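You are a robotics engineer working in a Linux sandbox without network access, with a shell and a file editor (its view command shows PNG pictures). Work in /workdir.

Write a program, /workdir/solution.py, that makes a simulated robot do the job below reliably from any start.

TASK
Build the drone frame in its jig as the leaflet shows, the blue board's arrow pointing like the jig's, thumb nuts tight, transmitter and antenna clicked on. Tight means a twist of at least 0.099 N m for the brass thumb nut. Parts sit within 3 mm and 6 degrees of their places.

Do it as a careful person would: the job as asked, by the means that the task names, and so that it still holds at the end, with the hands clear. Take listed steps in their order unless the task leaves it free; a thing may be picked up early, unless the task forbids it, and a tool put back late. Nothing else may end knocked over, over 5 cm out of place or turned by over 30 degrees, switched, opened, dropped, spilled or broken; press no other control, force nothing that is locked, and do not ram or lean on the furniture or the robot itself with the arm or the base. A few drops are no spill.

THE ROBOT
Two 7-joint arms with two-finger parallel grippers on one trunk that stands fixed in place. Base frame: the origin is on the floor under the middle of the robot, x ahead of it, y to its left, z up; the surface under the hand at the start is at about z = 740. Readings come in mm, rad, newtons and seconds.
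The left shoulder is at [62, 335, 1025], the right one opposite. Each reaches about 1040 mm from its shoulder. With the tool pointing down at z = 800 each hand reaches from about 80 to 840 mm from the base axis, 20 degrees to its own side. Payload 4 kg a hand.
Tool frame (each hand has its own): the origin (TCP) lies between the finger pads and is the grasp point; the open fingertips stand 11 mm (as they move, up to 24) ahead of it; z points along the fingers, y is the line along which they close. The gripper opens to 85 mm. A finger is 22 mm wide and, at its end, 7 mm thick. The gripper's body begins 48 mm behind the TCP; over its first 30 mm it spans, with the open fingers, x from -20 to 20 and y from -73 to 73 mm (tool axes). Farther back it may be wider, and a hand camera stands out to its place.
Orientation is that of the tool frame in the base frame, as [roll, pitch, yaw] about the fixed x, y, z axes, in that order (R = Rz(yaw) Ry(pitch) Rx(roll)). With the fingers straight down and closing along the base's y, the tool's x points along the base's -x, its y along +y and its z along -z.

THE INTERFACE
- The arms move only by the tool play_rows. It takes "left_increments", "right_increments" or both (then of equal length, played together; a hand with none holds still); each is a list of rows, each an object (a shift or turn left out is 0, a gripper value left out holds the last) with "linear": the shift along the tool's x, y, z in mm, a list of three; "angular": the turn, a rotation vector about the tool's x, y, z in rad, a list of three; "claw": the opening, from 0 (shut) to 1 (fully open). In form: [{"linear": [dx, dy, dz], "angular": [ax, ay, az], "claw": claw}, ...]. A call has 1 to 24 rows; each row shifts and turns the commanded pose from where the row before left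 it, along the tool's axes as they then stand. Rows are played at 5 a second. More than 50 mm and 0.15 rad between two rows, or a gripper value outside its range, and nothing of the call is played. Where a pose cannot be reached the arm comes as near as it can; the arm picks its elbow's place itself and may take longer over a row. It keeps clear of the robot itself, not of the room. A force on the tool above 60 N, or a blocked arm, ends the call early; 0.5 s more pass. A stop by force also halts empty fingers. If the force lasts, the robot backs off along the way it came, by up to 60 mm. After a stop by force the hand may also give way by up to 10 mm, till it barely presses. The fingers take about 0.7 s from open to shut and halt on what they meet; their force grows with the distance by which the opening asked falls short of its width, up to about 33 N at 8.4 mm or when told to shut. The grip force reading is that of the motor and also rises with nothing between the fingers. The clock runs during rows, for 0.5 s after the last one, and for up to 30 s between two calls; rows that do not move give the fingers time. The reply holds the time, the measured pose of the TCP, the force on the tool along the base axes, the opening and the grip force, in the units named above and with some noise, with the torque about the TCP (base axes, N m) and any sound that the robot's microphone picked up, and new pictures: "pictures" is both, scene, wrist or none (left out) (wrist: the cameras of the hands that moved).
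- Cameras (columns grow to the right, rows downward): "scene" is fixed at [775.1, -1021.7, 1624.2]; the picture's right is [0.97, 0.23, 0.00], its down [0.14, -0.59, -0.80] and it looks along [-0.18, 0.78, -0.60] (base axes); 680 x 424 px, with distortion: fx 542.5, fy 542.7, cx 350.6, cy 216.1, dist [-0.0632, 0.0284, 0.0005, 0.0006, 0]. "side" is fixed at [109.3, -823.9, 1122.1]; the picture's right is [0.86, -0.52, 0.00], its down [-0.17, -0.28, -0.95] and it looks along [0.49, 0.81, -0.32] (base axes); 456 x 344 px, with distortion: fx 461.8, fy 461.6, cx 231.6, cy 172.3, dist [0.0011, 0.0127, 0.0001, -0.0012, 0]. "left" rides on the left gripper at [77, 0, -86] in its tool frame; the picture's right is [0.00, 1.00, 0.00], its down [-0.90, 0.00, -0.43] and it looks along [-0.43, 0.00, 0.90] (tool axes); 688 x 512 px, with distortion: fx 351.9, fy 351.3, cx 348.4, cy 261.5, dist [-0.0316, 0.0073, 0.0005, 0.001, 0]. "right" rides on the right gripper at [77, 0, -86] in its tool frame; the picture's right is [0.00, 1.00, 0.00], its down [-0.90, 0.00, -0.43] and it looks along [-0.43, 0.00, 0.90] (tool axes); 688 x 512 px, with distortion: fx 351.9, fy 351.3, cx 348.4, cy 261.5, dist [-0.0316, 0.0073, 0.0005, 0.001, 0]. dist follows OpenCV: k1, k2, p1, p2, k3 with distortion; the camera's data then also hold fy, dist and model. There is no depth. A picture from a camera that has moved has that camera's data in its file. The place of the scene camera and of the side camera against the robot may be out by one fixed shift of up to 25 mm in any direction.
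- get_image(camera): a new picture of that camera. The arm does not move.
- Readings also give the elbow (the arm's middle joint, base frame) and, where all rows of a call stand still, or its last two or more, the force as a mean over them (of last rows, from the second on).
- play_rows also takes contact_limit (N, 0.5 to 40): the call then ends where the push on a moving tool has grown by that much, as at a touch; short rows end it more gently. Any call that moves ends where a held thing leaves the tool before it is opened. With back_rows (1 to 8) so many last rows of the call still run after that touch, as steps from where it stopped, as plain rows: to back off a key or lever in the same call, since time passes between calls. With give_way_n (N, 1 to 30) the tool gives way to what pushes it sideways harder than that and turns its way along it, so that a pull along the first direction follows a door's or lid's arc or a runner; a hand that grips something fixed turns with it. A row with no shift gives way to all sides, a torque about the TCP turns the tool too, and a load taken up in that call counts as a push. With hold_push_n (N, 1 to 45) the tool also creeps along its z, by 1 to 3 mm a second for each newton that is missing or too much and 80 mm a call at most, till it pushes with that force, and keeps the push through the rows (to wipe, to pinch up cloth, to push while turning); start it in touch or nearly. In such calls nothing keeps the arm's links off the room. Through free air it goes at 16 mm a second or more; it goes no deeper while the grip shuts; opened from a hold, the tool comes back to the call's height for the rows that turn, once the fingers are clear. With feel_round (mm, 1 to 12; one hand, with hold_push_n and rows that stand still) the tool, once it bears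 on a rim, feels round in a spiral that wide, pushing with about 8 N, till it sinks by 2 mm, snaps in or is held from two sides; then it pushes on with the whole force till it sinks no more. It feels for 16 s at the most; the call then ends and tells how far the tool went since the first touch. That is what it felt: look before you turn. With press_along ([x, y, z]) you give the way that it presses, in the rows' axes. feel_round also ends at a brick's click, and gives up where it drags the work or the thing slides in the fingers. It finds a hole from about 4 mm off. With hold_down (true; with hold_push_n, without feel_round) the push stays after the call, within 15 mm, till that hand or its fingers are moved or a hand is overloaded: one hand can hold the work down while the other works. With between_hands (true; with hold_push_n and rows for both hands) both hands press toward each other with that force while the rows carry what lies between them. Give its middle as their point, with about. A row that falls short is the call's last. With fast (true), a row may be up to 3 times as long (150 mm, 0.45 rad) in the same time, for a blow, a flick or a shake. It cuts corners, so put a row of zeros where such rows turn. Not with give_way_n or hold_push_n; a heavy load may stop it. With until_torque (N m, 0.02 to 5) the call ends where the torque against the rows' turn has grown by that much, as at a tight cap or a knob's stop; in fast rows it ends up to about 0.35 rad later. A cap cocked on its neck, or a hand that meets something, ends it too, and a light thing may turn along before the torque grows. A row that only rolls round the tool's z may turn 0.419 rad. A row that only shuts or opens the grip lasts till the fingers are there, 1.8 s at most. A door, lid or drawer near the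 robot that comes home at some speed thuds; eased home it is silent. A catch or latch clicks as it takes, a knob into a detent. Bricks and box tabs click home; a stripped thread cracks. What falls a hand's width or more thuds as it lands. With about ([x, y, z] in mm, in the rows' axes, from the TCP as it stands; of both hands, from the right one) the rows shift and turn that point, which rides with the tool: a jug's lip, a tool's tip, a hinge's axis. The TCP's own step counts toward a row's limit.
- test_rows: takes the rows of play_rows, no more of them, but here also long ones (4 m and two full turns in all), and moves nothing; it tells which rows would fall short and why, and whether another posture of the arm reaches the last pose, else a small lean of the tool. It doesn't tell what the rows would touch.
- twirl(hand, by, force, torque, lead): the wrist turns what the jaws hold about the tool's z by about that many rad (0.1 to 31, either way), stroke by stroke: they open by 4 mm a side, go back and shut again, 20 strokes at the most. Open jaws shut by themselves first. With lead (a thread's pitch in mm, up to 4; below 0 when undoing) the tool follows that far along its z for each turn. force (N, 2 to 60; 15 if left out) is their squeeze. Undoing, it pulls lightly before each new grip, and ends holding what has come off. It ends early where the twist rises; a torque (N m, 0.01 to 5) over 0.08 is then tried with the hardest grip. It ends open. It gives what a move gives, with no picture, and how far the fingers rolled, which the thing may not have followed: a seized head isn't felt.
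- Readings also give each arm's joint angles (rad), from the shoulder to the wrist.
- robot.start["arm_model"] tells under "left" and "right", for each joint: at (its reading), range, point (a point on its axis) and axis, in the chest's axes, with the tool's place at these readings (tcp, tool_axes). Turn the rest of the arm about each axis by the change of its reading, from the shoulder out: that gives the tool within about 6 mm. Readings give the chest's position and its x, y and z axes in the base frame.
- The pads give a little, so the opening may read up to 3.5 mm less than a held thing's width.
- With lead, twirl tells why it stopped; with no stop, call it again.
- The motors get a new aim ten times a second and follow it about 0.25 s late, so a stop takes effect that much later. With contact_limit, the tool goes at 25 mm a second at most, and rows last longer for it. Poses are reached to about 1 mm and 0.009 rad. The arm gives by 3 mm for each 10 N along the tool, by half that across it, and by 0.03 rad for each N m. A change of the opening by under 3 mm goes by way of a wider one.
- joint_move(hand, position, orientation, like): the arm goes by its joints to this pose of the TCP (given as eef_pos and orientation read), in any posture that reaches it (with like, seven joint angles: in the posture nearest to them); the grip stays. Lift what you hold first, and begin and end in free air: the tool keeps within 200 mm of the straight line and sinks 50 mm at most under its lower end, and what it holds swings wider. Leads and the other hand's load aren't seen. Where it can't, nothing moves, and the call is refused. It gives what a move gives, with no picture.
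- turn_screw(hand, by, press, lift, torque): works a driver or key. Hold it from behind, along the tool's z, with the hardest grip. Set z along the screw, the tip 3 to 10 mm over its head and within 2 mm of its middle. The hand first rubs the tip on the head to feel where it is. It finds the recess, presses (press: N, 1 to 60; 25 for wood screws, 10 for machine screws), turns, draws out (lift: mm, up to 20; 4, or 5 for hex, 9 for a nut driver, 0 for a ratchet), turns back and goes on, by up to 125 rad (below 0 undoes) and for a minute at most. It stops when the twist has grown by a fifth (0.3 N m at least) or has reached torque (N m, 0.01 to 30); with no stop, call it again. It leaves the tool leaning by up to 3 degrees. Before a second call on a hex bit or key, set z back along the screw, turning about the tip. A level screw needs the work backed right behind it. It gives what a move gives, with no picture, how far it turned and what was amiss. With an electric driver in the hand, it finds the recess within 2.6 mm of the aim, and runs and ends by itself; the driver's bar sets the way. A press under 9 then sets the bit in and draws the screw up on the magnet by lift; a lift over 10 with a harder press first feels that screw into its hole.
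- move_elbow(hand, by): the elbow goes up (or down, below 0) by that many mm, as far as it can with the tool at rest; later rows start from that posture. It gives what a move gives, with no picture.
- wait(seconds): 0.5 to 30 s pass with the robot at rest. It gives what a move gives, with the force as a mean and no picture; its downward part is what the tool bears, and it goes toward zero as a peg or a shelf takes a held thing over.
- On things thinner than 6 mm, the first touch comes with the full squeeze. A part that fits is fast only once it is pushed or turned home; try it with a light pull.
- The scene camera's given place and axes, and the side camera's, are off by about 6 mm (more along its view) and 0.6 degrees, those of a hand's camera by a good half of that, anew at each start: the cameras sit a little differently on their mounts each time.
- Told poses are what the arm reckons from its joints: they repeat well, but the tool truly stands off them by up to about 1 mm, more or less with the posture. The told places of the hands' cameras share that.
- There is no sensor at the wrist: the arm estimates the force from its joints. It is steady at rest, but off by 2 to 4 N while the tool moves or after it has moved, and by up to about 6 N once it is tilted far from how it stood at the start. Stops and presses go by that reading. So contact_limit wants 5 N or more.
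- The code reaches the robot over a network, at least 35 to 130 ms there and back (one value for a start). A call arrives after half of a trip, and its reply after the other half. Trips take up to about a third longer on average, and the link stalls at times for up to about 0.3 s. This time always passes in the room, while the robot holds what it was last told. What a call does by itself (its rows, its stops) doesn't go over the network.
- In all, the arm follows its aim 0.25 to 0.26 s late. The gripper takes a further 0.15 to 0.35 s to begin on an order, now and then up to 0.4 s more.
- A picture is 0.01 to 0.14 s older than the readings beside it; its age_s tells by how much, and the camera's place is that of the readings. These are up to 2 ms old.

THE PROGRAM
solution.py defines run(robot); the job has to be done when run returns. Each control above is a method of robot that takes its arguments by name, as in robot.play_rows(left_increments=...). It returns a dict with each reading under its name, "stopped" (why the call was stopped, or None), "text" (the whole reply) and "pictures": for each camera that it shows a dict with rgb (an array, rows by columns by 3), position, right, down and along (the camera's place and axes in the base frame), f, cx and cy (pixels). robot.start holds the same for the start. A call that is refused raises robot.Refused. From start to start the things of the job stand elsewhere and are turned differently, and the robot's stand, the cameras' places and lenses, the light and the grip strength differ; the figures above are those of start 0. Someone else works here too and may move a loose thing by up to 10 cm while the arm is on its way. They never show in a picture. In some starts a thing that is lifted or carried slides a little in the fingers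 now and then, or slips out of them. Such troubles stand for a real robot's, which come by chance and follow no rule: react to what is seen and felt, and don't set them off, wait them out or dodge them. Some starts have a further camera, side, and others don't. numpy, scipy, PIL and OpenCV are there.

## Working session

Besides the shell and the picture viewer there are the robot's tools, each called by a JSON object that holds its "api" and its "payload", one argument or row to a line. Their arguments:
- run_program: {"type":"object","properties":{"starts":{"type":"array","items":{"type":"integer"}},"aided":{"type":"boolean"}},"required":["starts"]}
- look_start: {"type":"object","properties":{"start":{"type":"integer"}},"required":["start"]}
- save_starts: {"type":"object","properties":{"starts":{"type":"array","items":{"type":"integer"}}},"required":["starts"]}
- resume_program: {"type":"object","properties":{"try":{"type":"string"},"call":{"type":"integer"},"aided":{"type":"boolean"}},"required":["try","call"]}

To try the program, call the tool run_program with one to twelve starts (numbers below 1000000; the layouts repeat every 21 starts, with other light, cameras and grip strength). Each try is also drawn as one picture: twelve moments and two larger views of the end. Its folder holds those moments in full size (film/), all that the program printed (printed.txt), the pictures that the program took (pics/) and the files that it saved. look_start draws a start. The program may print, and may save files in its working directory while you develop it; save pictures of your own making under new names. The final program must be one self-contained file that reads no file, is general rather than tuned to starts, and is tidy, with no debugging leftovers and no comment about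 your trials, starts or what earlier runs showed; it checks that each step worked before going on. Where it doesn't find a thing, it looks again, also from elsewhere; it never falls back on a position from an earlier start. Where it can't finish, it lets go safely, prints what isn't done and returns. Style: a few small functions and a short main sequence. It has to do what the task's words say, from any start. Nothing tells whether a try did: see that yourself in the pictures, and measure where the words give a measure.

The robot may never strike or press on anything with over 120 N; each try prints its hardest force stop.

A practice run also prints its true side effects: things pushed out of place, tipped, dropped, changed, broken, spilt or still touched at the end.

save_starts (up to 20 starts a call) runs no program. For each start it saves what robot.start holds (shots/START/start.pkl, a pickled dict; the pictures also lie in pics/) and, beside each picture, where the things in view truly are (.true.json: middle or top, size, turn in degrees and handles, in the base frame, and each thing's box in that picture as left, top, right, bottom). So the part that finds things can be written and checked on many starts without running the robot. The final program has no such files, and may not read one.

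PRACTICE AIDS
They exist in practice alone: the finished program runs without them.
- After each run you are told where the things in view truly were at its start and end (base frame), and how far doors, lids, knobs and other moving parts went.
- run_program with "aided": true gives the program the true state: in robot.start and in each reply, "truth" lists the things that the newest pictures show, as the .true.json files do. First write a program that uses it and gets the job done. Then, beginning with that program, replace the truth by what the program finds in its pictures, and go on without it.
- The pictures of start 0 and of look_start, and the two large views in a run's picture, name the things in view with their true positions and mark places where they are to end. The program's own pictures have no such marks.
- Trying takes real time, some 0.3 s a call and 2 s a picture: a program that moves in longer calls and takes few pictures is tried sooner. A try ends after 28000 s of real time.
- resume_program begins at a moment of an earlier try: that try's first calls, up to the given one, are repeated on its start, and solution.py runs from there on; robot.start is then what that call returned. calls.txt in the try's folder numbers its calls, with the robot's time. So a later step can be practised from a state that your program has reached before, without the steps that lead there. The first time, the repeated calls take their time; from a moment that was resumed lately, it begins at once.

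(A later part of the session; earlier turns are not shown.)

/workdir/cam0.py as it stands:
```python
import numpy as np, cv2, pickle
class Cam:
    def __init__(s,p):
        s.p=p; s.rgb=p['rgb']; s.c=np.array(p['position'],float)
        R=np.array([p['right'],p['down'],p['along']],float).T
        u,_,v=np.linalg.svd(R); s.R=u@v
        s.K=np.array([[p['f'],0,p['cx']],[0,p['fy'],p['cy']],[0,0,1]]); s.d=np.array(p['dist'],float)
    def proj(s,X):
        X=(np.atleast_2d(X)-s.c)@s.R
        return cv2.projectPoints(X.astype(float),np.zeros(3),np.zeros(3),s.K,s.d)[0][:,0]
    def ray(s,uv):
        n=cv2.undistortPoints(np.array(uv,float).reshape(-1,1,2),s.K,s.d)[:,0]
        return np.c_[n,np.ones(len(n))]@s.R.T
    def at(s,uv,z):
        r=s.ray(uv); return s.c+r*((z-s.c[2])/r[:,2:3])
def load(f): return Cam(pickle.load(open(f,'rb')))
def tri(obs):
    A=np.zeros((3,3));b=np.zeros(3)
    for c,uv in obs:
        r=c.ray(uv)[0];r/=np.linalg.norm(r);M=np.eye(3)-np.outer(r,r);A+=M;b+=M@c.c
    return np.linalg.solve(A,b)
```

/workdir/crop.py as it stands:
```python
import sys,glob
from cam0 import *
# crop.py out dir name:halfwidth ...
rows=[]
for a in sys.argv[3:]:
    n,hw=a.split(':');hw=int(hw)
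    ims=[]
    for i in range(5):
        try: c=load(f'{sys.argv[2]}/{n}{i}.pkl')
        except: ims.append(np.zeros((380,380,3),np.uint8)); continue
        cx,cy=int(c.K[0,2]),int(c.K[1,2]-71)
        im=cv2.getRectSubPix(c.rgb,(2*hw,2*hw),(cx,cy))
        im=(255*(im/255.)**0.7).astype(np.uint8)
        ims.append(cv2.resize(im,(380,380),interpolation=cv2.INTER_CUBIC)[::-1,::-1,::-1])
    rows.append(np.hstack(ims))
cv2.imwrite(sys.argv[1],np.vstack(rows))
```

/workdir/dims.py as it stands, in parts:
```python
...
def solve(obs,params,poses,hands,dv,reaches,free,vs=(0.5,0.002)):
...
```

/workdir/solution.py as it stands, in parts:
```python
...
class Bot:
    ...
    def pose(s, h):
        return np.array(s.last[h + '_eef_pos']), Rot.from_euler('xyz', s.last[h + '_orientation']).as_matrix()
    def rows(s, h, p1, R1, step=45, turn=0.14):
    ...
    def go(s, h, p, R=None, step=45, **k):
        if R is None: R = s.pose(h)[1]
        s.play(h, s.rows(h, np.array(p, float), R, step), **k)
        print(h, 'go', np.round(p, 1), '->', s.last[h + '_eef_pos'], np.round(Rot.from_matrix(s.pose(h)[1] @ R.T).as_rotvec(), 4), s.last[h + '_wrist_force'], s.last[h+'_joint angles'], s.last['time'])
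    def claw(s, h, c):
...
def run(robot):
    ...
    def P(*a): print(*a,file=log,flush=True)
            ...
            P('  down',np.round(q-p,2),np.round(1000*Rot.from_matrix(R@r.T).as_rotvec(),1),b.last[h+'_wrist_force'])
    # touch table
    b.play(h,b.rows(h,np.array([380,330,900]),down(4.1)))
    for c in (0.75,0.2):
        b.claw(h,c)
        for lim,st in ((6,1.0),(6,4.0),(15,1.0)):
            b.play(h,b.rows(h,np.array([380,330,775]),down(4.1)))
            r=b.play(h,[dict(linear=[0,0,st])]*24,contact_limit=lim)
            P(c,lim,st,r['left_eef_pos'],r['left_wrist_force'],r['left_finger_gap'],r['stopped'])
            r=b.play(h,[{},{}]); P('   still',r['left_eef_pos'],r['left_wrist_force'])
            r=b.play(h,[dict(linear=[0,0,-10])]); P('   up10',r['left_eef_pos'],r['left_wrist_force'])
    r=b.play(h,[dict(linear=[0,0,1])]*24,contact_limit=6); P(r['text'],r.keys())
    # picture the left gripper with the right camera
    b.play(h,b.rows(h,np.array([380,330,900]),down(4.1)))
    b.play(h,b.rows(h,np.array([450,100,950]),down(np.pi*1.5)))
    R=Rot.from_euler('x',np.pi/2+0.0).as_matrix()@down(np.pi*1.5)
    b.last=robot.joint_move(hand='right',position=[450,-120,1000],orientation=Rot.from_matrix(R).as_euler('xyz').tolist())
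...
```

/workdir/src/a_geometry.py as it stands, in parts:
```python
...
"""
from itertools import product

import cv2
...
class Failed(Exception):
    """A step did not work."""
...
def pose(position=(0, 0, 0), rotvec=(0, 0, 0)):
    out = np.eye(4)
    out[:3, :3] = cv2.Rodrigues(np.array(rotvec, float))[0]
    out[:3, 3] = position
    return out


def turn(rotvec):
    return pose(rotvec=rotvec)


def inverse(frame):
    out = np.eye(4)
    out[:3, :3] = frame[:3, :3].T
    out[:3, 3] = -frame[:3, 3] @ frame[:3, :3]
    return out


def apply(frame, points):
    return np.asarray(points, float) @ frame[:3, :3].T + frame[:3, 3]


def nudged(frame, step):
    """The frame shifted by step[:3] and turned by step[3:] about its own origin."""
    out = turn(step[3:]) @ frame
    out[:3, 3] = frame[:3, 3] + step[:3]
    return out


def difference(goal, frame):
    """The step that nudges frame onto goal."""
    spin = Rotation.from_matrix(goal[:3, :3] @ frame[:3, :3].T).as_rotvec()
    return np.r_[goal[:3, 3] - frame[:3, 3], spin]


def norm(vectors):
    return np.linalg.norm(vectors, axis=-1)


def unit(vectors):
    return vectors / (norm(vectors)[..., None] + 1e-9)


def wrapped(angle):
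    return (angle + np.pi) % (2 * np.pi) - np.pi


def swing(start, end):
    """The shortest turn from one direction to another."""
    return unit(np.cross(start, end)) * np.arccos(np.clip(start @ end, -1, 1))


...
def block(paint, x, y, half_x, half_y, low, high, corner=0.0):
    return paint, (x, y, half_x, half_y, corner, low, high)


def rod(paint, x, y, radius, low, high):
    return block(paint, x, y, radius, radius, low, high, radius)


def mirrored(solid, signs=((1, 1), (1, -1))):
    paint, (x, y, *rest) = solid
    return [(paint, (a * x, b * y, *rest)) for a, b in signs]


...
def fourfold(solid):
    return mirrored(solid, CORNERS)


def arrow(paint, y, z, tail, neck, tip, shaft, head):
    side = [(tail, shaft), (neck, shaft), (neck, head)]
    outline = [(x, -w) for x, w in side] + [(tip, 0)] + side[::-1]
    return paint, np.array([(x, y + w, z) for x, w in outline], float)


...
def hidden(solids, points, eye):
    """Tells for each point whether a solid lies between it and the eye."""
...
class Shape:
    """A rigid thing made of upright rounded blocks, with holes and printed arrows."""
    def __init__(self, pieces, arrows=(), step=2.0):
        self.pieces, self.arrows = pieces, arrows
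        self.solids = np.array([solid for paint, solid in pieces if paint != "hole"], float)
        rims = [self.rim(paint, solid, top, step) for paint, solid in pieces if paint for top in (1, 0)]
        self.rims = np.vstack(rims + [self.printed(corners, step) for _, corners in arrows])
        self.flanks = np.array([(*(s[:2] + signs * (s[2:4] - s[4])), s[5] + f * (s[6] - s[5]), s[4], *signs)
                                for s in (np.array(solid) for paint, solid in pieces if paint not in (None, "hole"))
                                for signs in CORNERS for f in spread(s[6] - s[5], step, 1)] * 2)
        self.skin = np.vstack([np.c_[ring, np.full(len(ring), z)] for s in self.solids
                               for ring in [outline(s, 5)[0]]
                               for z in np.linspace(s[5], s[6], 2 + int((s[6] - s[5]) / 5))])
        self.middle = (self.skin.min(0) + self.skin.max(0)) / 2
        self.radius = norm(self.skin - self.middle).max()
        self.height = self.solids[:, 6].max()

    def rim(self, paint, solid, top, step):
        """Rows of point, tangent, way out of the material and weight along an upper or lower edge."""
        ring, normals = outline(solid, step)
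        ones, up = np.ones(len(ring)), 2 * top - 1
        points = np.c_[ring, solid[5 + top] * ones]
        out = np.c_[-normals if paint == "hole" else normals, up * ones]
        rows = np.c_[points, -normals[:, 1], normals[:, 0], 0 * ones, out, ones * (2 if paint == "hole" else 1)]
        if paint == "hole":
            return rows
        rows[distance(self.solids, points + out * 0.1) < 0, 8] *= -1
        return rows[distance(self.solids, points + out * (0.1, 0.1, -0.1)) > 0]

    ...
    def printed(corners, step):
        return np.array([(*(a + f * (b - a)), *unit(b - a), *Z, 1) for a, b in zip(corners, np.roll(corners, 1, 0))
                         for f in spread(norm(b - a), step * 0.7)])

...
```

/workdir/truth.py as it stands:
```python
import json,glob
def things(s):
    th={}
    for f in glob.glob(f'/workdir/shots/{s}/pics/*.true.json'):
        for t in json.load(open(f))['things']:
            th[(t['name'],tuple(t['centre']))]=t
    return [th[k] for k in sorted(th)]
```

View /workdir/view/a.png

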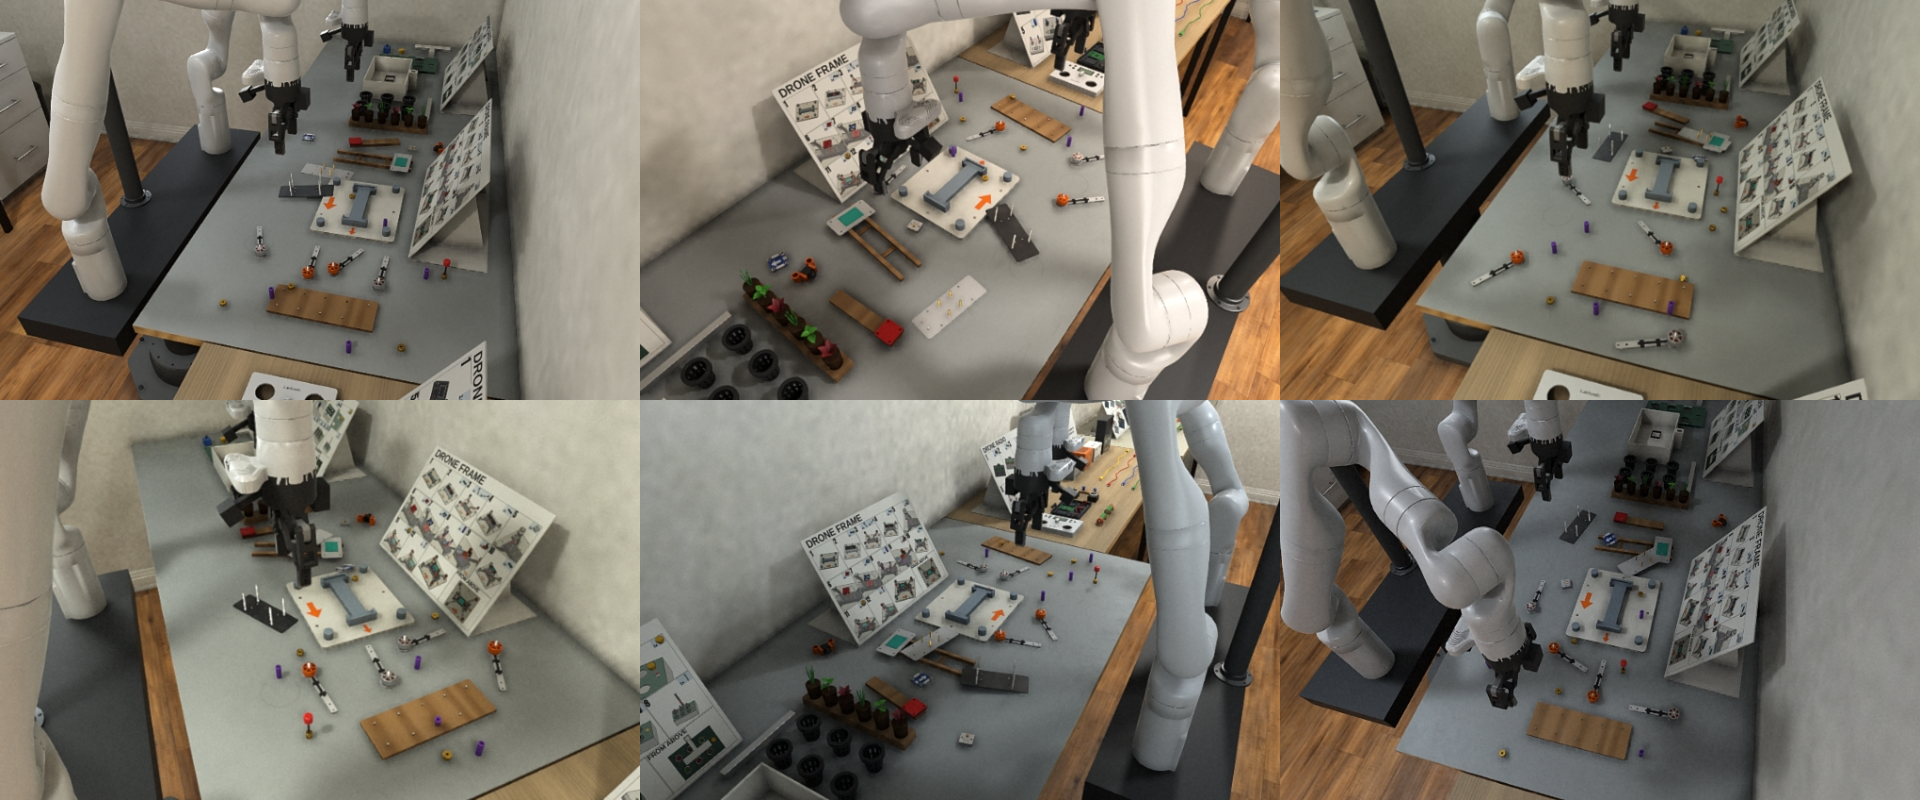

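```bash
cd /workdir; python - <<'E'
from truth import things
import numpy as np
for s in range(20):
    out=[]
    for t in things(s):
        c=np.array(t['centre']); ds=[np.hypot(c[0]-61,c[1]-y) for y in (335,-335)]; d=min(ds); sy=(335,-335)[int(np.argmin(ds))]
        az=np.degrees(np.arctan2(c[1]-sy,c[0]-61))
        if d>700 or d<290: out.append(f"{t['name'][:9]}{c.astype(int).tolist()} d{d:.0f} rel{(t['yaw']-az+180)%360-180:.0f} t{t['tilt']}")
    print(s,'; '.join(out))
E
python - <<'E'
import pickle,numpy as np
from scipy.spatial.transform import Rotation as R
d=pickle.load(open('/workdir/shots/0/start.pkl','rb'))
m=d['arm_model']['left']; P=np.array(m['point']);A=np.array(m['axis'])
print(np.linalg.norm(P[3]-P[1]),np.linalg.norm(P[5]-P[3]),np.linalg.norm(m['tcp']-P[5]))
E
```

```text
0 orange ca[787, 472, 750] d739 rel-162 t0; purple sp[792, -128, 755] d760 rel53 t0
1 blue flig[749, 94, 744] d729 rel-45 t0; orange ca[793, 185, 750] d747 rel20 t0
2 silver mo[788, -167, 757] d746 rel-19 t0
3 blue flig[761, 515, 744] d723 rel58 t0; brass thu[745, -133, 745] d713 rel-69 t0; purple sp[813, -210, 755] d762 rel85 t0
4 blue flig[863, 284, 744] d804 rel-58 t0; brass thu[810, -410, 745] d753 rel-13 t0; purple sp[321, -441, 755] d281 rel164 t0
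5 blue flig[833, 414, 744] d776 rel-121 t0; brass thu[765, -377, 745] d705 rel-10 t0; brass thu[785, -182, 745] d740 rel79 t0; orange ca[345, 344, 750] d284 rel-18 t0
6 orange ca[959, 233, 750] d904 rel-29 t0; purple sp[795, -367, 755] d735 rel18 t0; silver mo[765, -252, 757] d709 rel86 t0
7 orange ca[838, 484, 750] d791 rel-18 t0; top plate[764, 332, 754] d703 rel-103 t0
8 brass thu[800, -24, 745] d802 rel-175 t0; orange ca[862, 451, 750] d809 rel33 t0; orange mo[831, -209, 757] d780 rel53 t0; silver mo[733, -77, 757] d720 rel164 t0
9 blue flig[326, 424, 744] d280 rel-65 t0; orange ca[825, 502, 750] d782 rel-128 t0; orange mo[275, -226, 757] d240 rel-152 t0; purple sp[758, -183, 755] d713 rel-165 t0; purple sp[834, -144, 755] d796 rel45 t0
10 blue flig[983, 415, 744] d925 rel119 t0; brass thu[771, -308, 745] d711 rel42 t0; orange ca[812, 335, 750] d751 rel-102 t0; silver mo[865, -249, 757] d809 rel-159 t0
11 orange ca[796, 429, 750] d741 rel-135 t0; purple sp[778, -233, 755] d724 rel91 t0; purple sp[779, -385, 755] d720 rel95 t0
12 orange ca[879, 244, 750] d823 rel-42 t0; orange mo[785, -272, 757] d727 rel90 t0; purple sp[740, -540, 755] d709 rel-0 t0; top plate[752, 189, 754] d706 rel-74 t0
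13 orange ca[872, 397, 750] d813 rel153 t0; silver mo[752, -166, 757] d711 rel156 t0
14 blue flig[871, 285, 744] d812 rel64 t0; orange ca[772, 181, 750] d727 rel-135 t0; silver mo[780, -204, 757] d731 rel-116 t0
15 orange ca[875, 406, 750] d817 rel138 t0; orange mo[765, 52, 757] d759 rel109 t0; purple sp[693, -2, 764] d714 rel-77 t0; purple sp[819, -354, 755] d758 rel169 t0
16 purple sp[765, -423, 755] d709 rel-91 t0; silver mo[824, -257, 757] d767 rel-140 t0
17 orange ca[831, 277, 750] d772 rel98 t0; purple sp[892, -340, 755] d831 rel-44 t0; silver mo[780, -196, 757] d732 rel-114 t0
18 brass thu[742, -168, 754] d701 rel-168 t0; middle pl[761, 112, 765] d735 rel116 t1; orange ca[833, 299, 750] d773 rel109 t0; purple sp[769, -475, 763] d722 rel128 t0; silver mo[772, -297, 757] d712 rel-81 t0; top plate[747, 156, 754] d709 rel-79 t0
19 orange ca[907, 432, 750] d852 rel-35 t0; purple sp[718, -19, 764] d729 rel128 t0; purple sp[792, -386, 755] d733 rel114 t0; silver mo[802, -279, 757] d743 rel-2 t0
420.79146854469377 314.48982495463986 309.50003231017604
```

```bash
cd /workdir; python - <<'E'
import pickle,numpy as np
p=pickle.load(open('dims2.pkl','rb'))[0]
print({k:round(float(v),2) for k,v in p['jig'].items()})
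print({k:round(float(v),2) for k,v in p['arm'].items()})
print({k:round(float(v),2) for k,v in p['red'].items()})
print({k:round(float(v),2) for k,v in p['blue'].items()})
d=pickle.load(open('shots/0/start.pkl','rb'))
print(d['arm_model']['right']['axis'][6], {k:v for k,v in d['pictures']['left'].items() if k!='rgb'})
E
python crop.py view/a.png runs/007_start2 nut:30 ant:90 vtx:55 sarm:150; python -c "
import cv2; im=cv2.imread('/workdir/view/a.png'); cv2.imwrite('/workdir/view/a.png',cv2.resize(im,None,fx=.75,fy=.75,interpolation=cv2.INTER_AREA))"
```

```text
{'hx': 125.37, 'hy': 112.92, 'r': 10.54, 't': 9.0, 'px': 99.08, 'py': 88.85, 'pr': 10.9, 'pz': 26.65, 'by': 17.85, 'bz': 23.53, 'ix': 80.75, 'ox': 86.57, 'iy': 29.72, 'oy': 34.22, 'ex': 67.4, 'wz': 28.52, 'lz': 30.04, 'ay': -85.42, 'tail': -30.24, 'neck': 2.92, 'tip': 29.97, 'shaft': 7.28, 'head': 20.62, 'neck2': 108.1, 'tip2': 121.74, 'shaft2': 3.59, 'head2': 10.44}
{'x0': -20.04, 'hy': 6.29, 't': 4.18, 'sr': 2.09, 'px': -15.07, 'pr': 1.68, 'mx': 88.21, 'dr': 14.87, 'mr': 13.85, 'm0': 7.37, 'm1': 20.02, 'shr': 2.48, 'shz': 33.11, 'w0': 19.97, 'wy': 2.94, 'wz': 5.04, 'b1': 28.07, 'b2': 58.14, 'bh': 4.1, 'by': 6.43, 'bz': 5.05}
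{'h': 20.61, 'r': 4.35, 't': 6.5, 's': 15.25, 'sr': 2.01, 'k': 20.46, 'k0': 0.75, 'k1': 3.74}
{'h': 19.46, 'b0': 0.31, 'b1': 2.22, 's': 15.26, 'gr': 3.81, 'gz': 4.74, 'sr': 2.22, 'cx': 9.0, 'cy': 16.49, 'cw': 3.01, 'cz': 4.87, 'ux': -15.98, 'uz': 4.19, 'uhx': 3.54, 'uhy': 4.27, 'tail': -6.24, 'neck': 5.87, 'tip': 16.08, 'shaft': 2.77, 'head': 7.74}
[-0.0012, -0.0007, 1.0] {'position': array([ 434.8,  364. , 1121.8]), 'right': array([-6.e-04,  1.e+00, -3.e-04]), 'down': array([9.024e-01, 7.000e-04, 4.309e-01]), 'along': array([ 0.4309,  0.    , -0.9024]), 'f': 351.9, 'cx': 348.4, 'cy': 261.5, 'fy': 351.3, 'dist': array([-0.0316,  0.0073,  0.0005,  0.001 ,  0.    ]), 'model': 'radial', 'age_s': 0.042}
```

View /workdir/view/a.png

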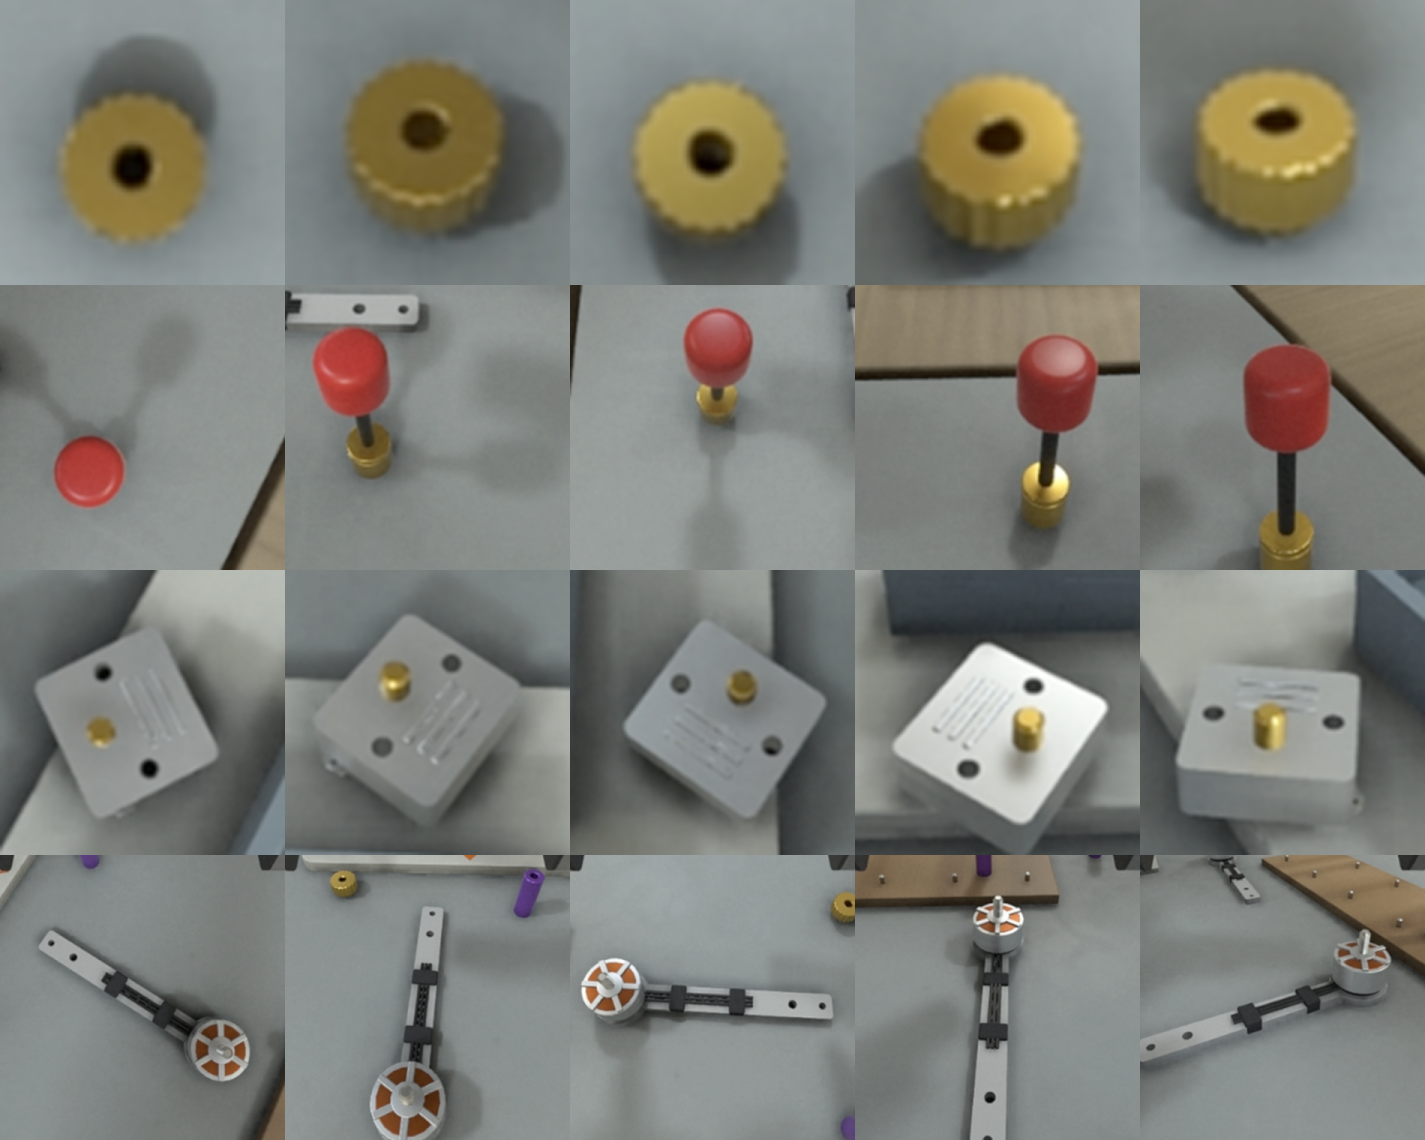

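```bash
cd /workdir; cat > src/b_parts.py <<'E'


# ---------------------------------------------------------------- the kit

TABLE = 740.0
BED = 23.5
STUD = np.array([42.0, 21.0])
PIN = 15.25
ENDS = ((1, 1), (-1, 1))


def motor_arm(paint):
    return Shape([block("grey", 34, 0, 54, 6.29, 0, 5, 2), rod("hole", 0, 0, 2.1, 0, 5), rod("hole", -15, 0, 1.7, 0, 5),
                  rod("grey", 88.1, 0, 14.9, 0, 5), rod(paint, 88.1, 0, 13.85, 8.2, 20.8),
                  rod("metal", 88.1, 0, 2.5, 20.8, 34), block("black", 47, 0, 27, 2.95, 5, 5.9),
                  block("black", 28.05, 0, 4.1, 6.43, 0, 5.9), block("black", 58.1, 0, 4.1, 6.43, 0, 5.9)])


SHAPES = {
    "jig": Shape([block("white", 0, 0, 125.3, 112.8, 0, 9, 10.5), block("grey", 0, 0, 68, 17.85, 9, BED),
                  *mirrored(block("grey", 76.5, 0, 9.1, 33.2, 9, BED), ENDS),
                  *mirrored(block("grey", 83.55, 0, 2.85, 34, 9, 28.5), ENDS),
                  *mirrored(block("grey", 86.45, 0, 0.15, 34.2, 9, 30), ENDS),
                  *fourfold(block("grey", 76.5, 31.85, 9.1, 2.15, 9, 28.5)),
                  *fourfold(block("grey", 76.9, 34.05, 9.5, 0.15, 9, 30)),
                  *fourfold(rod("grey", 99.05, 88.85, 10.9, 9, 26.6))],
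                 [arrow("orange", -85.4, 9, -30.2, 2.9, 30, 7.3, 20.6),
                  arrow("orange", 0, 9, 92, 108.1, 121.7, 3.6, 10.4)], step=4),
    "bottom plate": Shape([block("black", 0, 0, 80.1, 29, 0, 3, 6), *fourfold(rod("metal", *STUD, 2, 3, 49.6)),
                           *fourfold(rod("metal", 32.36, 9.51, 1.35, 3, 6.8))]),
    "orange arm": motor_arm("orange"),
    "silver arm": motor_arm("metal"),
    "middle plate": Shape([block("grey", 0, 0, 79.1, 28.1, 0, 2, 5.4), *fourfold(rod("hole", *STUD, 2.1, 0, 2)),
                           *fourfold(rod("brass", PIN, PIN, 1.95, 2, 21.2)),
                           *mirrored(rod("metal", -66, 10, 1.44, 2, 8.1))]),
    "transmitter": Shape([block("metal", 0, 0, 13.1, 14.1, 0, 10, 2.45), rod("brass", -5, 0, 2.5, 10, 15.5),
                          *mirrored(rod("hole", 0, 10, 1.7, 0, 10))], step=1.5),
    "red board": Shape([block("red", 0, 0, 20.6, 20.6, 0, 6.5, 4.35), *fourfold(rod("hole", PIN, PIN, 2.05, 0, 6.5))]),
    "blue board": Shape([block("blue", 0, 0, 19.46, 19.46, 3.1, 5, 3), block("metal", -16, 0, 3.54, 4.27, 5, 7),
                         *fourfold(rod("white", PIN, PIN, 3.8, 0, 7.5)), *fourfold(rod("hole", PIN, PIN, 2.2, 0, 7.5)),
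                         *mirrored(block("white", 0, 16.5, 9, 3, 3.1, 7.7))],
                        [arrow("white", 0, 5.1, -6.24, 5.87, 16.08, 2.77, 7.74)]),
    "spacer": Shape([rod("purple", 0, 0, 5.45, 0, 30), rod("hole", 0, 0, 2.17, 0, 30)], step=1.2),
    "camera": Shape([*mirrored(rod("orange", 0, 21, 8.4, 0, 18)), *mirrored(rod("hole", 0, 21, 5.93, 0, 18)),
                     *mirrored(block("orange", 15, 13.55, 8.86, 2.83, 0, 18)), block("black", 13, 0, 8.9, 10.75, 0.5, 19),
                     block(None, 27.5, 0, 5, 6.5, 3.5, 16.5)], step=1.5),
    "top plate": Shape([block("grey", 0, 0, 52.1, 28.1, 0, 2, 5.4), block("teal", 0, 0, 26.07, 18.15, 2, 3, 0.5),
                        *fourfold(rod("hole", *STUD, 2.1, 0, 2))]),
    "nut": Shape([rod("brass", 0, 0, 7.75, 3.3, 10.5), rod("brass", 0, 0, 5, 0, 3.3), rod("hole", 0, 0, 2.2, 0, 10.5)],
                 step=1.2),
    "antenna": Shape([rod("brass", 0, 0, 5.9, 0, 12.8), rod("black", 0, 0, 1.86, 12.8, 44),
                      rod("red", 0, 0, 7.9, 44, 57)], step=1.5),
}


def fingertip(gap):
    """How far the fingertips stand ahead of the TCP."""
    return np.sqrt(57.5 ** 2 - (gap / 2 - 5.7) ** 2) - 32.9


@cache
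def gripper(gap, whole=True):
    """The hand in the tool frame, or just as much of it as its own camera sees."""
    tip, inner = fingertip(gap), gap / 2
    pieces = [piece for half_x, near, far, low, high in (
        (11, inner, inner + 7.3, tip - 37.5, tip), (7.5, inner + 7, inner + 13, tip - 38, tip - 6.5),
        (14, inner + 1, inner + 20, tip - 44, tip - 37), (15, inner + 3, inner + 32, tip - 56, tip - 44),
        (20, inner + 4, min(inner + 42, 73), -60, tip - 52), (20, 0, 71, -100, -48))
        for piece in mirrored(block(None, 0, (near + far) / 2, half_x, (far - near) / 2, low, high))]
    body = [rod(None, 0, 0, 45, -260, -100), block(None, 68, 0, 31, 22, -165, -82), block(None, -43, 0, 12, 20, -120, -82)]
    return Shape(pieces + body * whole)
E
cat > src/c_vision.py <<'E'


# ---------------------------------------------------------------- measuring

class Guess:
    """A pose, with what was known of it before the newest pictures."""

    def __init__(self, place, shift, spin):
        self.expect(shift, spin, place)

    def expect(self, shift, spin, place=None):
        self.pose = self.expected = self.pose if place is None else place
        self.trust = np.r_[np.ones(3) * shift, np.ones(3) * spin] ** -2.0


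class Thing(Guess):
    """A thing of some kind. Parts that are built into the frame are measured as one with their base."""

    def __init__(self, kind, place, shift=10.0, spin=0.2):
        super().__init__(place, shift, spin)
        self.kind, self.shape, self.base = kind, SHAPES[kind], self

    @property
    def middle(self):
        return apply(self.pose, self.shape.middle)

    def near(self, things, room=40):
        return [other for other in things
                if other is not self and norm(other.middle - self.middle) < other.shape.radius + self.shape.radius + room]


def camera_pose(picture):
    axes = np.transpose([picture[name] for name in ("right", "down", "along")])
    return pose(picture["position"], Rotation.from_matrix(axes).as_rotvec())


class View:
    """A hand camera's picture without its distortion."""

    def __init__(self, hand, picture):
        self.hand, self.told = hand, camera_pose(picture)
        self.tool, self.fingers = self.told @ inverse(hand.mount), gripper(round(hand.gap), False)
        self.error = Guess(pose(), 0.05, 0.0003)
        self.focal, self.centre = np.array([picture["f"], picture["fy"]]), np.array([picture["cx"], picture["cy"]])
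        lens = np.r_[np.c_[np.diag(self.focal), self.centre], [Z]]
        self.size = np.array(picture["rgb"].shape[1::-1])
        grid = cv2.initUndistortRectifyMap(lens, np.array(picture["dist"], float), None, lens, self.size, cv2.CV_32FC1)
        self.rgb = cv2.remap(picture["rgb"], *grid, cv2.INTER_CUBIC).astype(np.float32) / 255
        self.lab = cv2.GaussianBlur(cv2.cvtColor(self.rgb, cv2.COLOR_RGB2Lab), (0, 0), 0.6)

    @property
    def camera(self):
        return self.told @ self.hand.mounting.pose @ self.error.pose

    def pixels(self, points):
        local = apply(inverse(self.camera), points)
        return local[..., :2] / np.maximum(local[..., 2:], 1) * self.focal + self.centre

    def spot(self, pixels, height):
        """Where the rays through these pixels reach that height."""
        eye, pixels = self.camera[:3, 3], np.atleast_2d(pixels)
        rays = apply(self.camera, np.c_[(pixels - self.centre) / self.focal, np.ones(len(pixels))]) - eye
        return eye + rays * (height - eye[2]) / np.minimum(rays[:, 2:], -1e-3)

    def sees(self, points, things=()):
        seen = (np.abs(self.pixels(points) - self.size / 2) < self.size / 2 - 8).all(1)
        for place, shape in [(self.tool, self.fingers)] + [(thing.pose, thing.shape) for thing in things]:
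            back = inverse(place)
            seen[seen] = ~hidden(shape.solids, apply(back, points[seen]), apply(back, self.camera[:3, 3]))
        return seen

    def edges(self, thing, others, reach):
        """The thing's visible edge points and, across each, the offset and clearness of the nearest edge seen."""
        rows = thing.shape.edges(apply(inverse(thing.pose), self.camera[:3, 3]))
        rows = rows[rows[:, 9] > 0]
        rows = rows[self.sees(apply(thing.pose, rows[:, :3] + 0.15 * rows[:, 6:9]), [thing, *others])]
        points = apply(thing.pose, rows[:, :3])
        pixels = self.pixels(points)
        along = unit(self.pixels(apply(thing.pose, rows[:, :3] + 0.1 * rows[:, 3:6])) - pixels)
        across = along[:, ::-1] * (1, -1)
        steps = np.arange(-reach - 1.5, reach + 1.6, 0.5)
        lines = pixels[:, None] + steps[:, None] * across[:, None]
        profile = sum(sample(self.lab, lines + k * along[:, None]) for k in (-1, 0, 1)) / 3
        slope = norm(profile[:, 2:] - profile[:, :-2])
        before, here, after, steps = slope[:, :-2], slope[:, 1:-1], slope[:, 2:], steps[2:-2]
        merit = (here >= before) * (here > after) * np.sqrt(here) * np.exp(-1.4 * (steps / reach) ** 2)
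        best = np.arange(len(rows)), merit.argmax(1)
        bend = np.minimum(before[best] - 2 * here[best] + after[best], -1e-6)
        offset = steps[best[1]] + np.clip((before[best] - after[best]) / bend, -1, 1) / 4
        return points, across, rows[:, 9], offset, (merit[best] > 0) * np.clip(here[best] / 4 - 0.2, 0, 1)

    def levers(self, points, across):
        """How the points move across their edges in the picture when they move in the room."""
        camera = self.camera
        local = apply(inverse(camera), points)
        flat = across * self.focal / local[:, 2:]
        return np.c_[flat, -(flat * local[:, :2]).sum(1) / local[:, 2]] @ camera[:3, :3].T


def sample(image, pixels):
    if not pixels.size:
        return np.zeros(pixels.shape[:2] + image.shape[2:])
    return cv2.remap(image, pixels.astype(np.float32), None, cv2.INTER_CUBIC, borderMode=cv2.BORDER_REPLICATE)


def fit(things, views, others=(), reaches=(8, 5, 3, 2, 2)):
    """Moves the things, and the cameras as far as they are in doubt, until the models' edges lie on those seen."""
    guesses = list(dict.fromkeys([thing.base for thing in things] + [view.error for view in views]
                                 + [view.hand.mounting for view in views]))
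    slots = dict(zip(guesses, np.arange(6 * len(guesses)).reshape(-1, 6)))
    everything = list(dict.fromkeys([*things, *others]))
    neighbours = {thing: thing.near(everything) for thing in things}
    seats = {thing: inverse(thing.base.pose) @ thing.pose for thing in everything if thing.base is not thing}
    for reach in reaches:
        trust = np.concatenate([guess.trust for guess in guesses])
        normal, pull = np.diag(trust), trust * np.concatenate([difference(g.expected, g.pose) for g in guesses])
        for view, thing in product(views, things):
            points, across, weight, offset, clearness = view.edges(thing, neighbours[thing], reach)
            levers, camera = view.levers(points, across), view.camera
            by_camera = -np.c_[levers @ camera[:3, :3], np.cross(points - camera[:3, 3], levers) @ camera[:3, :3]]
            rows = np.c_[levers, np.cross(points - thing.base.pose[:3, 3], levers), by_camera, by_camera]
            weight = weight * clearness / (1 + (4 * offset / reach) ** 2)
            index = np.r_[slots[thing.base], slots[view.error], slots[view.hand.mounting]]
            normal[np.ix_(index, index)] += rows.T @ (rows * weight[:, None])
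            pull[index] += rows.T @ (weight * offset)
        step = np.linalg.solve(normal, pull)
        for guess in guesses:
            guess.pose = nudged(guess.pose, step[slots[guess]])
        for thing, seat in seats.items():
            thing.pose = thing.base.pose @ seat


def agreement(thing, views, others=()):
    """The share of the thing's visible edges that the pictures bear out."""
    found = [view.edges(thing, thing.near(others), 4)[2:] for view in views]
    weight, offset, clearness = np.hstack(found)
    return (weight * np.minimum(2 * clearness, 1) * np.exp(-offset ** 2 / 1.5)).sum() / (weight.sum() + 5)
E
cat > src/e_hand.py <<'E'


# ---------------------------------------------------------------- moving

DOWN = turn(X * np.pi)
CRUISE = TABLE + 175


def upright(position, yaw, lean=(0, 0, 0)):
    """A tool pose with the fingers down and the camera on the side that yaw points to, then leaned."""
    return pose(position, lean) @ turn(Z * yaw) @ DOWN


def attitude(tool):
    """The position, yaw and lean that make this tool pose."""
    lean = swing(-Z, tool[:3, 2])
    level = turn(-lean) @ tool
    return np.r_[tool[:3, 3], np.arctan2(level[1, 0], level[0, 0]), lean]


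def raised(frame, by):
    return pose(Z * by) @ frame


class Hand:
    """One arm. Its aim is the pose it was last told; tool is the pose it reads."""

    def __init__(self, robot, side):
        self.robot, self.side = robot, side
        self.note(robot.start)
        model = robot.start["arm_model"][side]
        self.shoulder = np.add(robot.start["chest position"], model["point"][1])
        self.sense = np.sign(model["axis"][6][2])
        self.aim, self.claw = self.tool, 1.0
        self.mount = inverse(self.tool) @ camera_pose(robot.start["pictures"][side])
        self.mounting = Guess(pose(), 1e-4, 1e-6)

    def note(self, reply):
        position, angles, self.gap, self.force, self.joints = (np.array(reply[f"{self.side}_{name}"])[()] for name in (
            "eef_pos", "orientation", "finger_gap", "wrist_force", "joint angles"))
        self.tool = pose(position, Rotation.from_euler("xyz", angles).as_rotvec())
        self.reply = reply

    def play(self, poses, **options):
        """Goes through the poses, one a row. Tells whether nothing stopped it."""
        for first in range(0, len(poses), 24):
            rows = []
            for goal in poses[first:first + 24]:
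                step, self.aim = difference(inverse(self.aim) @ goal, pose()), goal
                rows.append({"linear": step[:3].round(4).tolist(), "angular": step[3:].round(6).tolist(),
                             "claw": self.claw})
            self.note(self.robot.play_rows(**{f"{self.side}_increments": rows}, **options))
            trace("play", self, len(rows), options)
            if self.reply["stopped"] or norm(difference(self.aim, self.tool) * (1, 1, 1, 200, 200, 200)) > 15:
                self.aim = self.tool
                return False
        return True

    def line(self, goal, stride=45.0):
        step = difference(goal, self.aim)
        count = int(max(norm(step[:3]) / stride, norm(step[3:]) / 0.14)) + 1
        return [nudged(self.aim, step * (k + 1) / count) for k in range(count)]

    def move(self, goal, within=None):
        """Goes straight to the goal through free air; if asked, corrects until it is that near."""
        for _ in range(8 if within else 1):
            if not self.play(self.line(goal)):
                raise Failed(f"the {self.side} arm was stopped")
            self.aim = nudged(self.aim, difference(self.tool, self.aim) * np.repeat((0.55, 0.2), 3))
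            if norm(difference(goal, self.tool)[:2]) < (within or 0):
                break

    def azimuth(self, point):
        return np.arctan2(point[1] - self.shoulder[1], point[0] - self.shoulder[0])

    def travel(self, goal, fence=np.inf):
        """Goes up, over and down to the goal, turning the way that the wrist can; in between, x keeps under fence."""
        start, end = attitude(self.aim), attitude(goal)
        roll = self.sense * self.joints[6] - self.azimuth(end) + self.azimuth(start)
        end[3] = start[3] + wrapped(roll + end[3] - start[3]) - roll
        stops = np.array([start] * 3 + [end] * 3)
        if norm(end[:2] - start[:2]) > 80 or norm(end[3:] - start[3:]) > 0.3:
            stops[1:5, 2] = np.maximum(stops[1:5, 2], CRUISE)
            stops[2:4, 0] = np.minimum(stops[2:4, 0], fence)
        poses = []
        for a, b in zip(stops, stops[1:]):
            count = int(np.ceil(max(norm(b[:3] - a[:3]) / 45, (abs(b[3] - a[3]) + norm(b[4:] - a[4:])) / 0.145)))
            poses += [upright(p[:3], p[3], p[4:]) for p in np.linspace(a, b, count + 1)[1:]]
        if not self.play(poses):
            raise Failed(f"the {self.side} arm does not get there")
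        self.aim = nudged(self.aim, difference(self.tool, self.aim) * np.repeat((0.7, 0.4), 3))

    def open(self, gap):
        self.claw = float(np.clip(gap / 85, 0, 1))
        self.play([self.aim] * 2)

    def look(self):
        self.play([self.aim])
        picture = self.robot.get_image(camera=self.side)["pictures"][self.side]
        trace("picture", self, picture)
        return View(self, picture)

    def look_at(self, point, away, yaw=0.0, lean=0.0):
        """Takes a picture of a point from that far; leaning looks outward from under the hand."""
        tool = upright((0, 0, 0), yaw) @ turn(Y * lean)
        self.travel(pose(point - apply(tool, self.mount[:3, 3] + away * unit(Z - 0.2 * X))) @ tool)
        return self.look()
E
python - <<'E'
s=open('/workdir/src/a_geometry.py').read()
s=s.replace("from itertools import product\n","from functools import cache\nfrom itertools import product\n")
s=s.replace("""        self.rims = np.vstack(rims + [self.printed(corners, step) for _, corners in arrows])""","""        self.rims = np.vstack([np.zeros((0, 10))] + rims + [self.printed(corners, step) for _, corners in arrows])""")
s=s.replace("""        rows = np.c_[points, -normals[:, 1], normals[:, 0], 0 * ones, out, ones * (2 if paint == "hole" else 1)]""","""        weight = (2 if paint == "hole" else 1) * (1 if solid[5 + top] else 0.3)
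        rows = np.c_[points, -normals[:, 1], normals[:, 0], 0 * ones, out, weight * ones]""")
open('/workdir/src/a_geometry.py','w').write(s)
E
cat > dev.py <<'E'


import pickle as _pk, time as _time, sys as _sys
_LOG = []
_N = [0, 0.0]
def _fmt(a):
    if isinstance(a, Thing):
        return f"<{a.kind} {_fmt(a.pose)}>"
    if isinstance(a, np.ndarray) and a.shape == (4, 4):
        if a[2, 2] < -0.2:
            t = attitude(a); return f"[{t[0]:.2f} {t[1]:.2f} {t[2]:.2f} y{np.degrees(t[3]):.1f} l{np.degrees(t[4]):.1f},{np.degrees(t[5]):.1f}]"
        l = swing(Z, a[:3, 2]); b = turn(-l) @ a
        return f"[{a[0,3]:.2f} {a[1,3]:.2f} {a[2,3]:.2f} y{np.degrees(np.arctan2(b[1,0],b[0,0])):.1f} t{np.degrees(l[0]):.1f},{np.degrees(l[1]):.1f}]"
    if isinstance(a, np.ndarray) and a.shape == (6,):
        return "(" + " ".join(f"{v:.2f}" for v in np.r_[a[:3], np.degrees(a[3:])]) + ")"
    if isinstance(a, np.ndarray):
        return str(np.round(a, 2).tolist())
    if isinstance(a, (float, np.floating)):
        return f"{a:.2f}"
    if isinstance(a, (list, tuple)):
        return "[" + ", ".join(_fmt(v) for v in a) + "]"
    return str(a)
def trace(what, *args):
    if what == "play":
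        h, n, o = args; r = h.reply; _N[1] = r["time"]
        extra = {k: v for k, v in r.items() if not k.startswith(("left_", "right_", "chest")) and k not in ("text", "time", "pictures", "truth", "stopped")}
        line = f"   . {h.side[0]} {n} {o or ''} {_fmt(h.tool)} e{_fmt(difference(h.tool, h.aim))} g{h.gap} F{h.force.tolist()} q7 {h.joints[6]} {r['stopped'] or ''} {extra or ''}"
    elif what == "picture":
        h, p = args; _N[0] += 1
        with open(f"v{_N[0]:03d}.pkl", "wb") as f:
            q = dict(p); q["rgb"] = cv2.imencode(".png", p["rgb"])[1]
            _pk.dump(dict(picture=q, side=h.side, gap=h.gap, mount=h.mount, mounting=h.mounting.pose), f)
        line = f"   # picture {_N[0]}"
    else:
        line = what + " " + " ".join(_fmt(a) for a in args)
    with open("log.txt", "a") as f:
        f.write(f"{_N[1]:7.1f} {line}\n")
E
cat > build.py <<'E'
import sys,glob,re
# build.py [final] [extra files...]
args=sys.argv[1:]; final='final' in args
text=''.join(open(f).read() for f in sorted(glob.glob('/workdir/src/*.py')))
if final:
    text=''.join(l for l in text.splitlines(True) if not l.strip().startswith('trace('))
else:
    text+=open('/workdir/dev.py').read()
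    open('/workdir/sol.py','w').write(text)
    text+=''.join(open(f).read() for f in args)
open('/workdir/solution.py','w').write(text)
compile(text,'solution.py','exec'); print(len(text.splitlines()),'lines')
E
cat > p_survey.py <<'E'

def run(robot):
    hands = [Hand(robot, s) for s in ("left", "right")]
    park = lambda h: h.travel(upright((380, h.shoulder[1] * 1.5, 980), 0))
    for h in hands: park(h)
    for h in hands:
        sg = np.sign(h.shoulder[1])
        for x, y, lean in ((330, 430, 0), (590, 430, 0), (860, 430, .45), (860, 140, .5), (590, 140, 0), (330, 140, 0)):
            h.look_at(np.array([x, sg * y, TABLE]), 335, 0, lean)
        park(h)
E
python build.py p_survey.py && python -c "
import sol,time
t=time.time(); g=sol.gripper(40); print(len(g.skin),time.time()-t)
for k,s in sol.SHAPES.items(): print(k,len(s.rims),len(s.flanks),len(s.skin))"
```

```text
567 lines
5190 0.009335517883300781
jig 1076 752 2450
bottom plate 620 816 804
orange arm 552 208 454
silver arm 552 208 454
middle plate 660 376 492
transmitter 216 88 156
red board 256 24 120
blue board 498 176 280
spacer 80 200 96
camera 416 480 340
top plate 592 16 204
nut 160 72 60
antenna 136 312 192
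```

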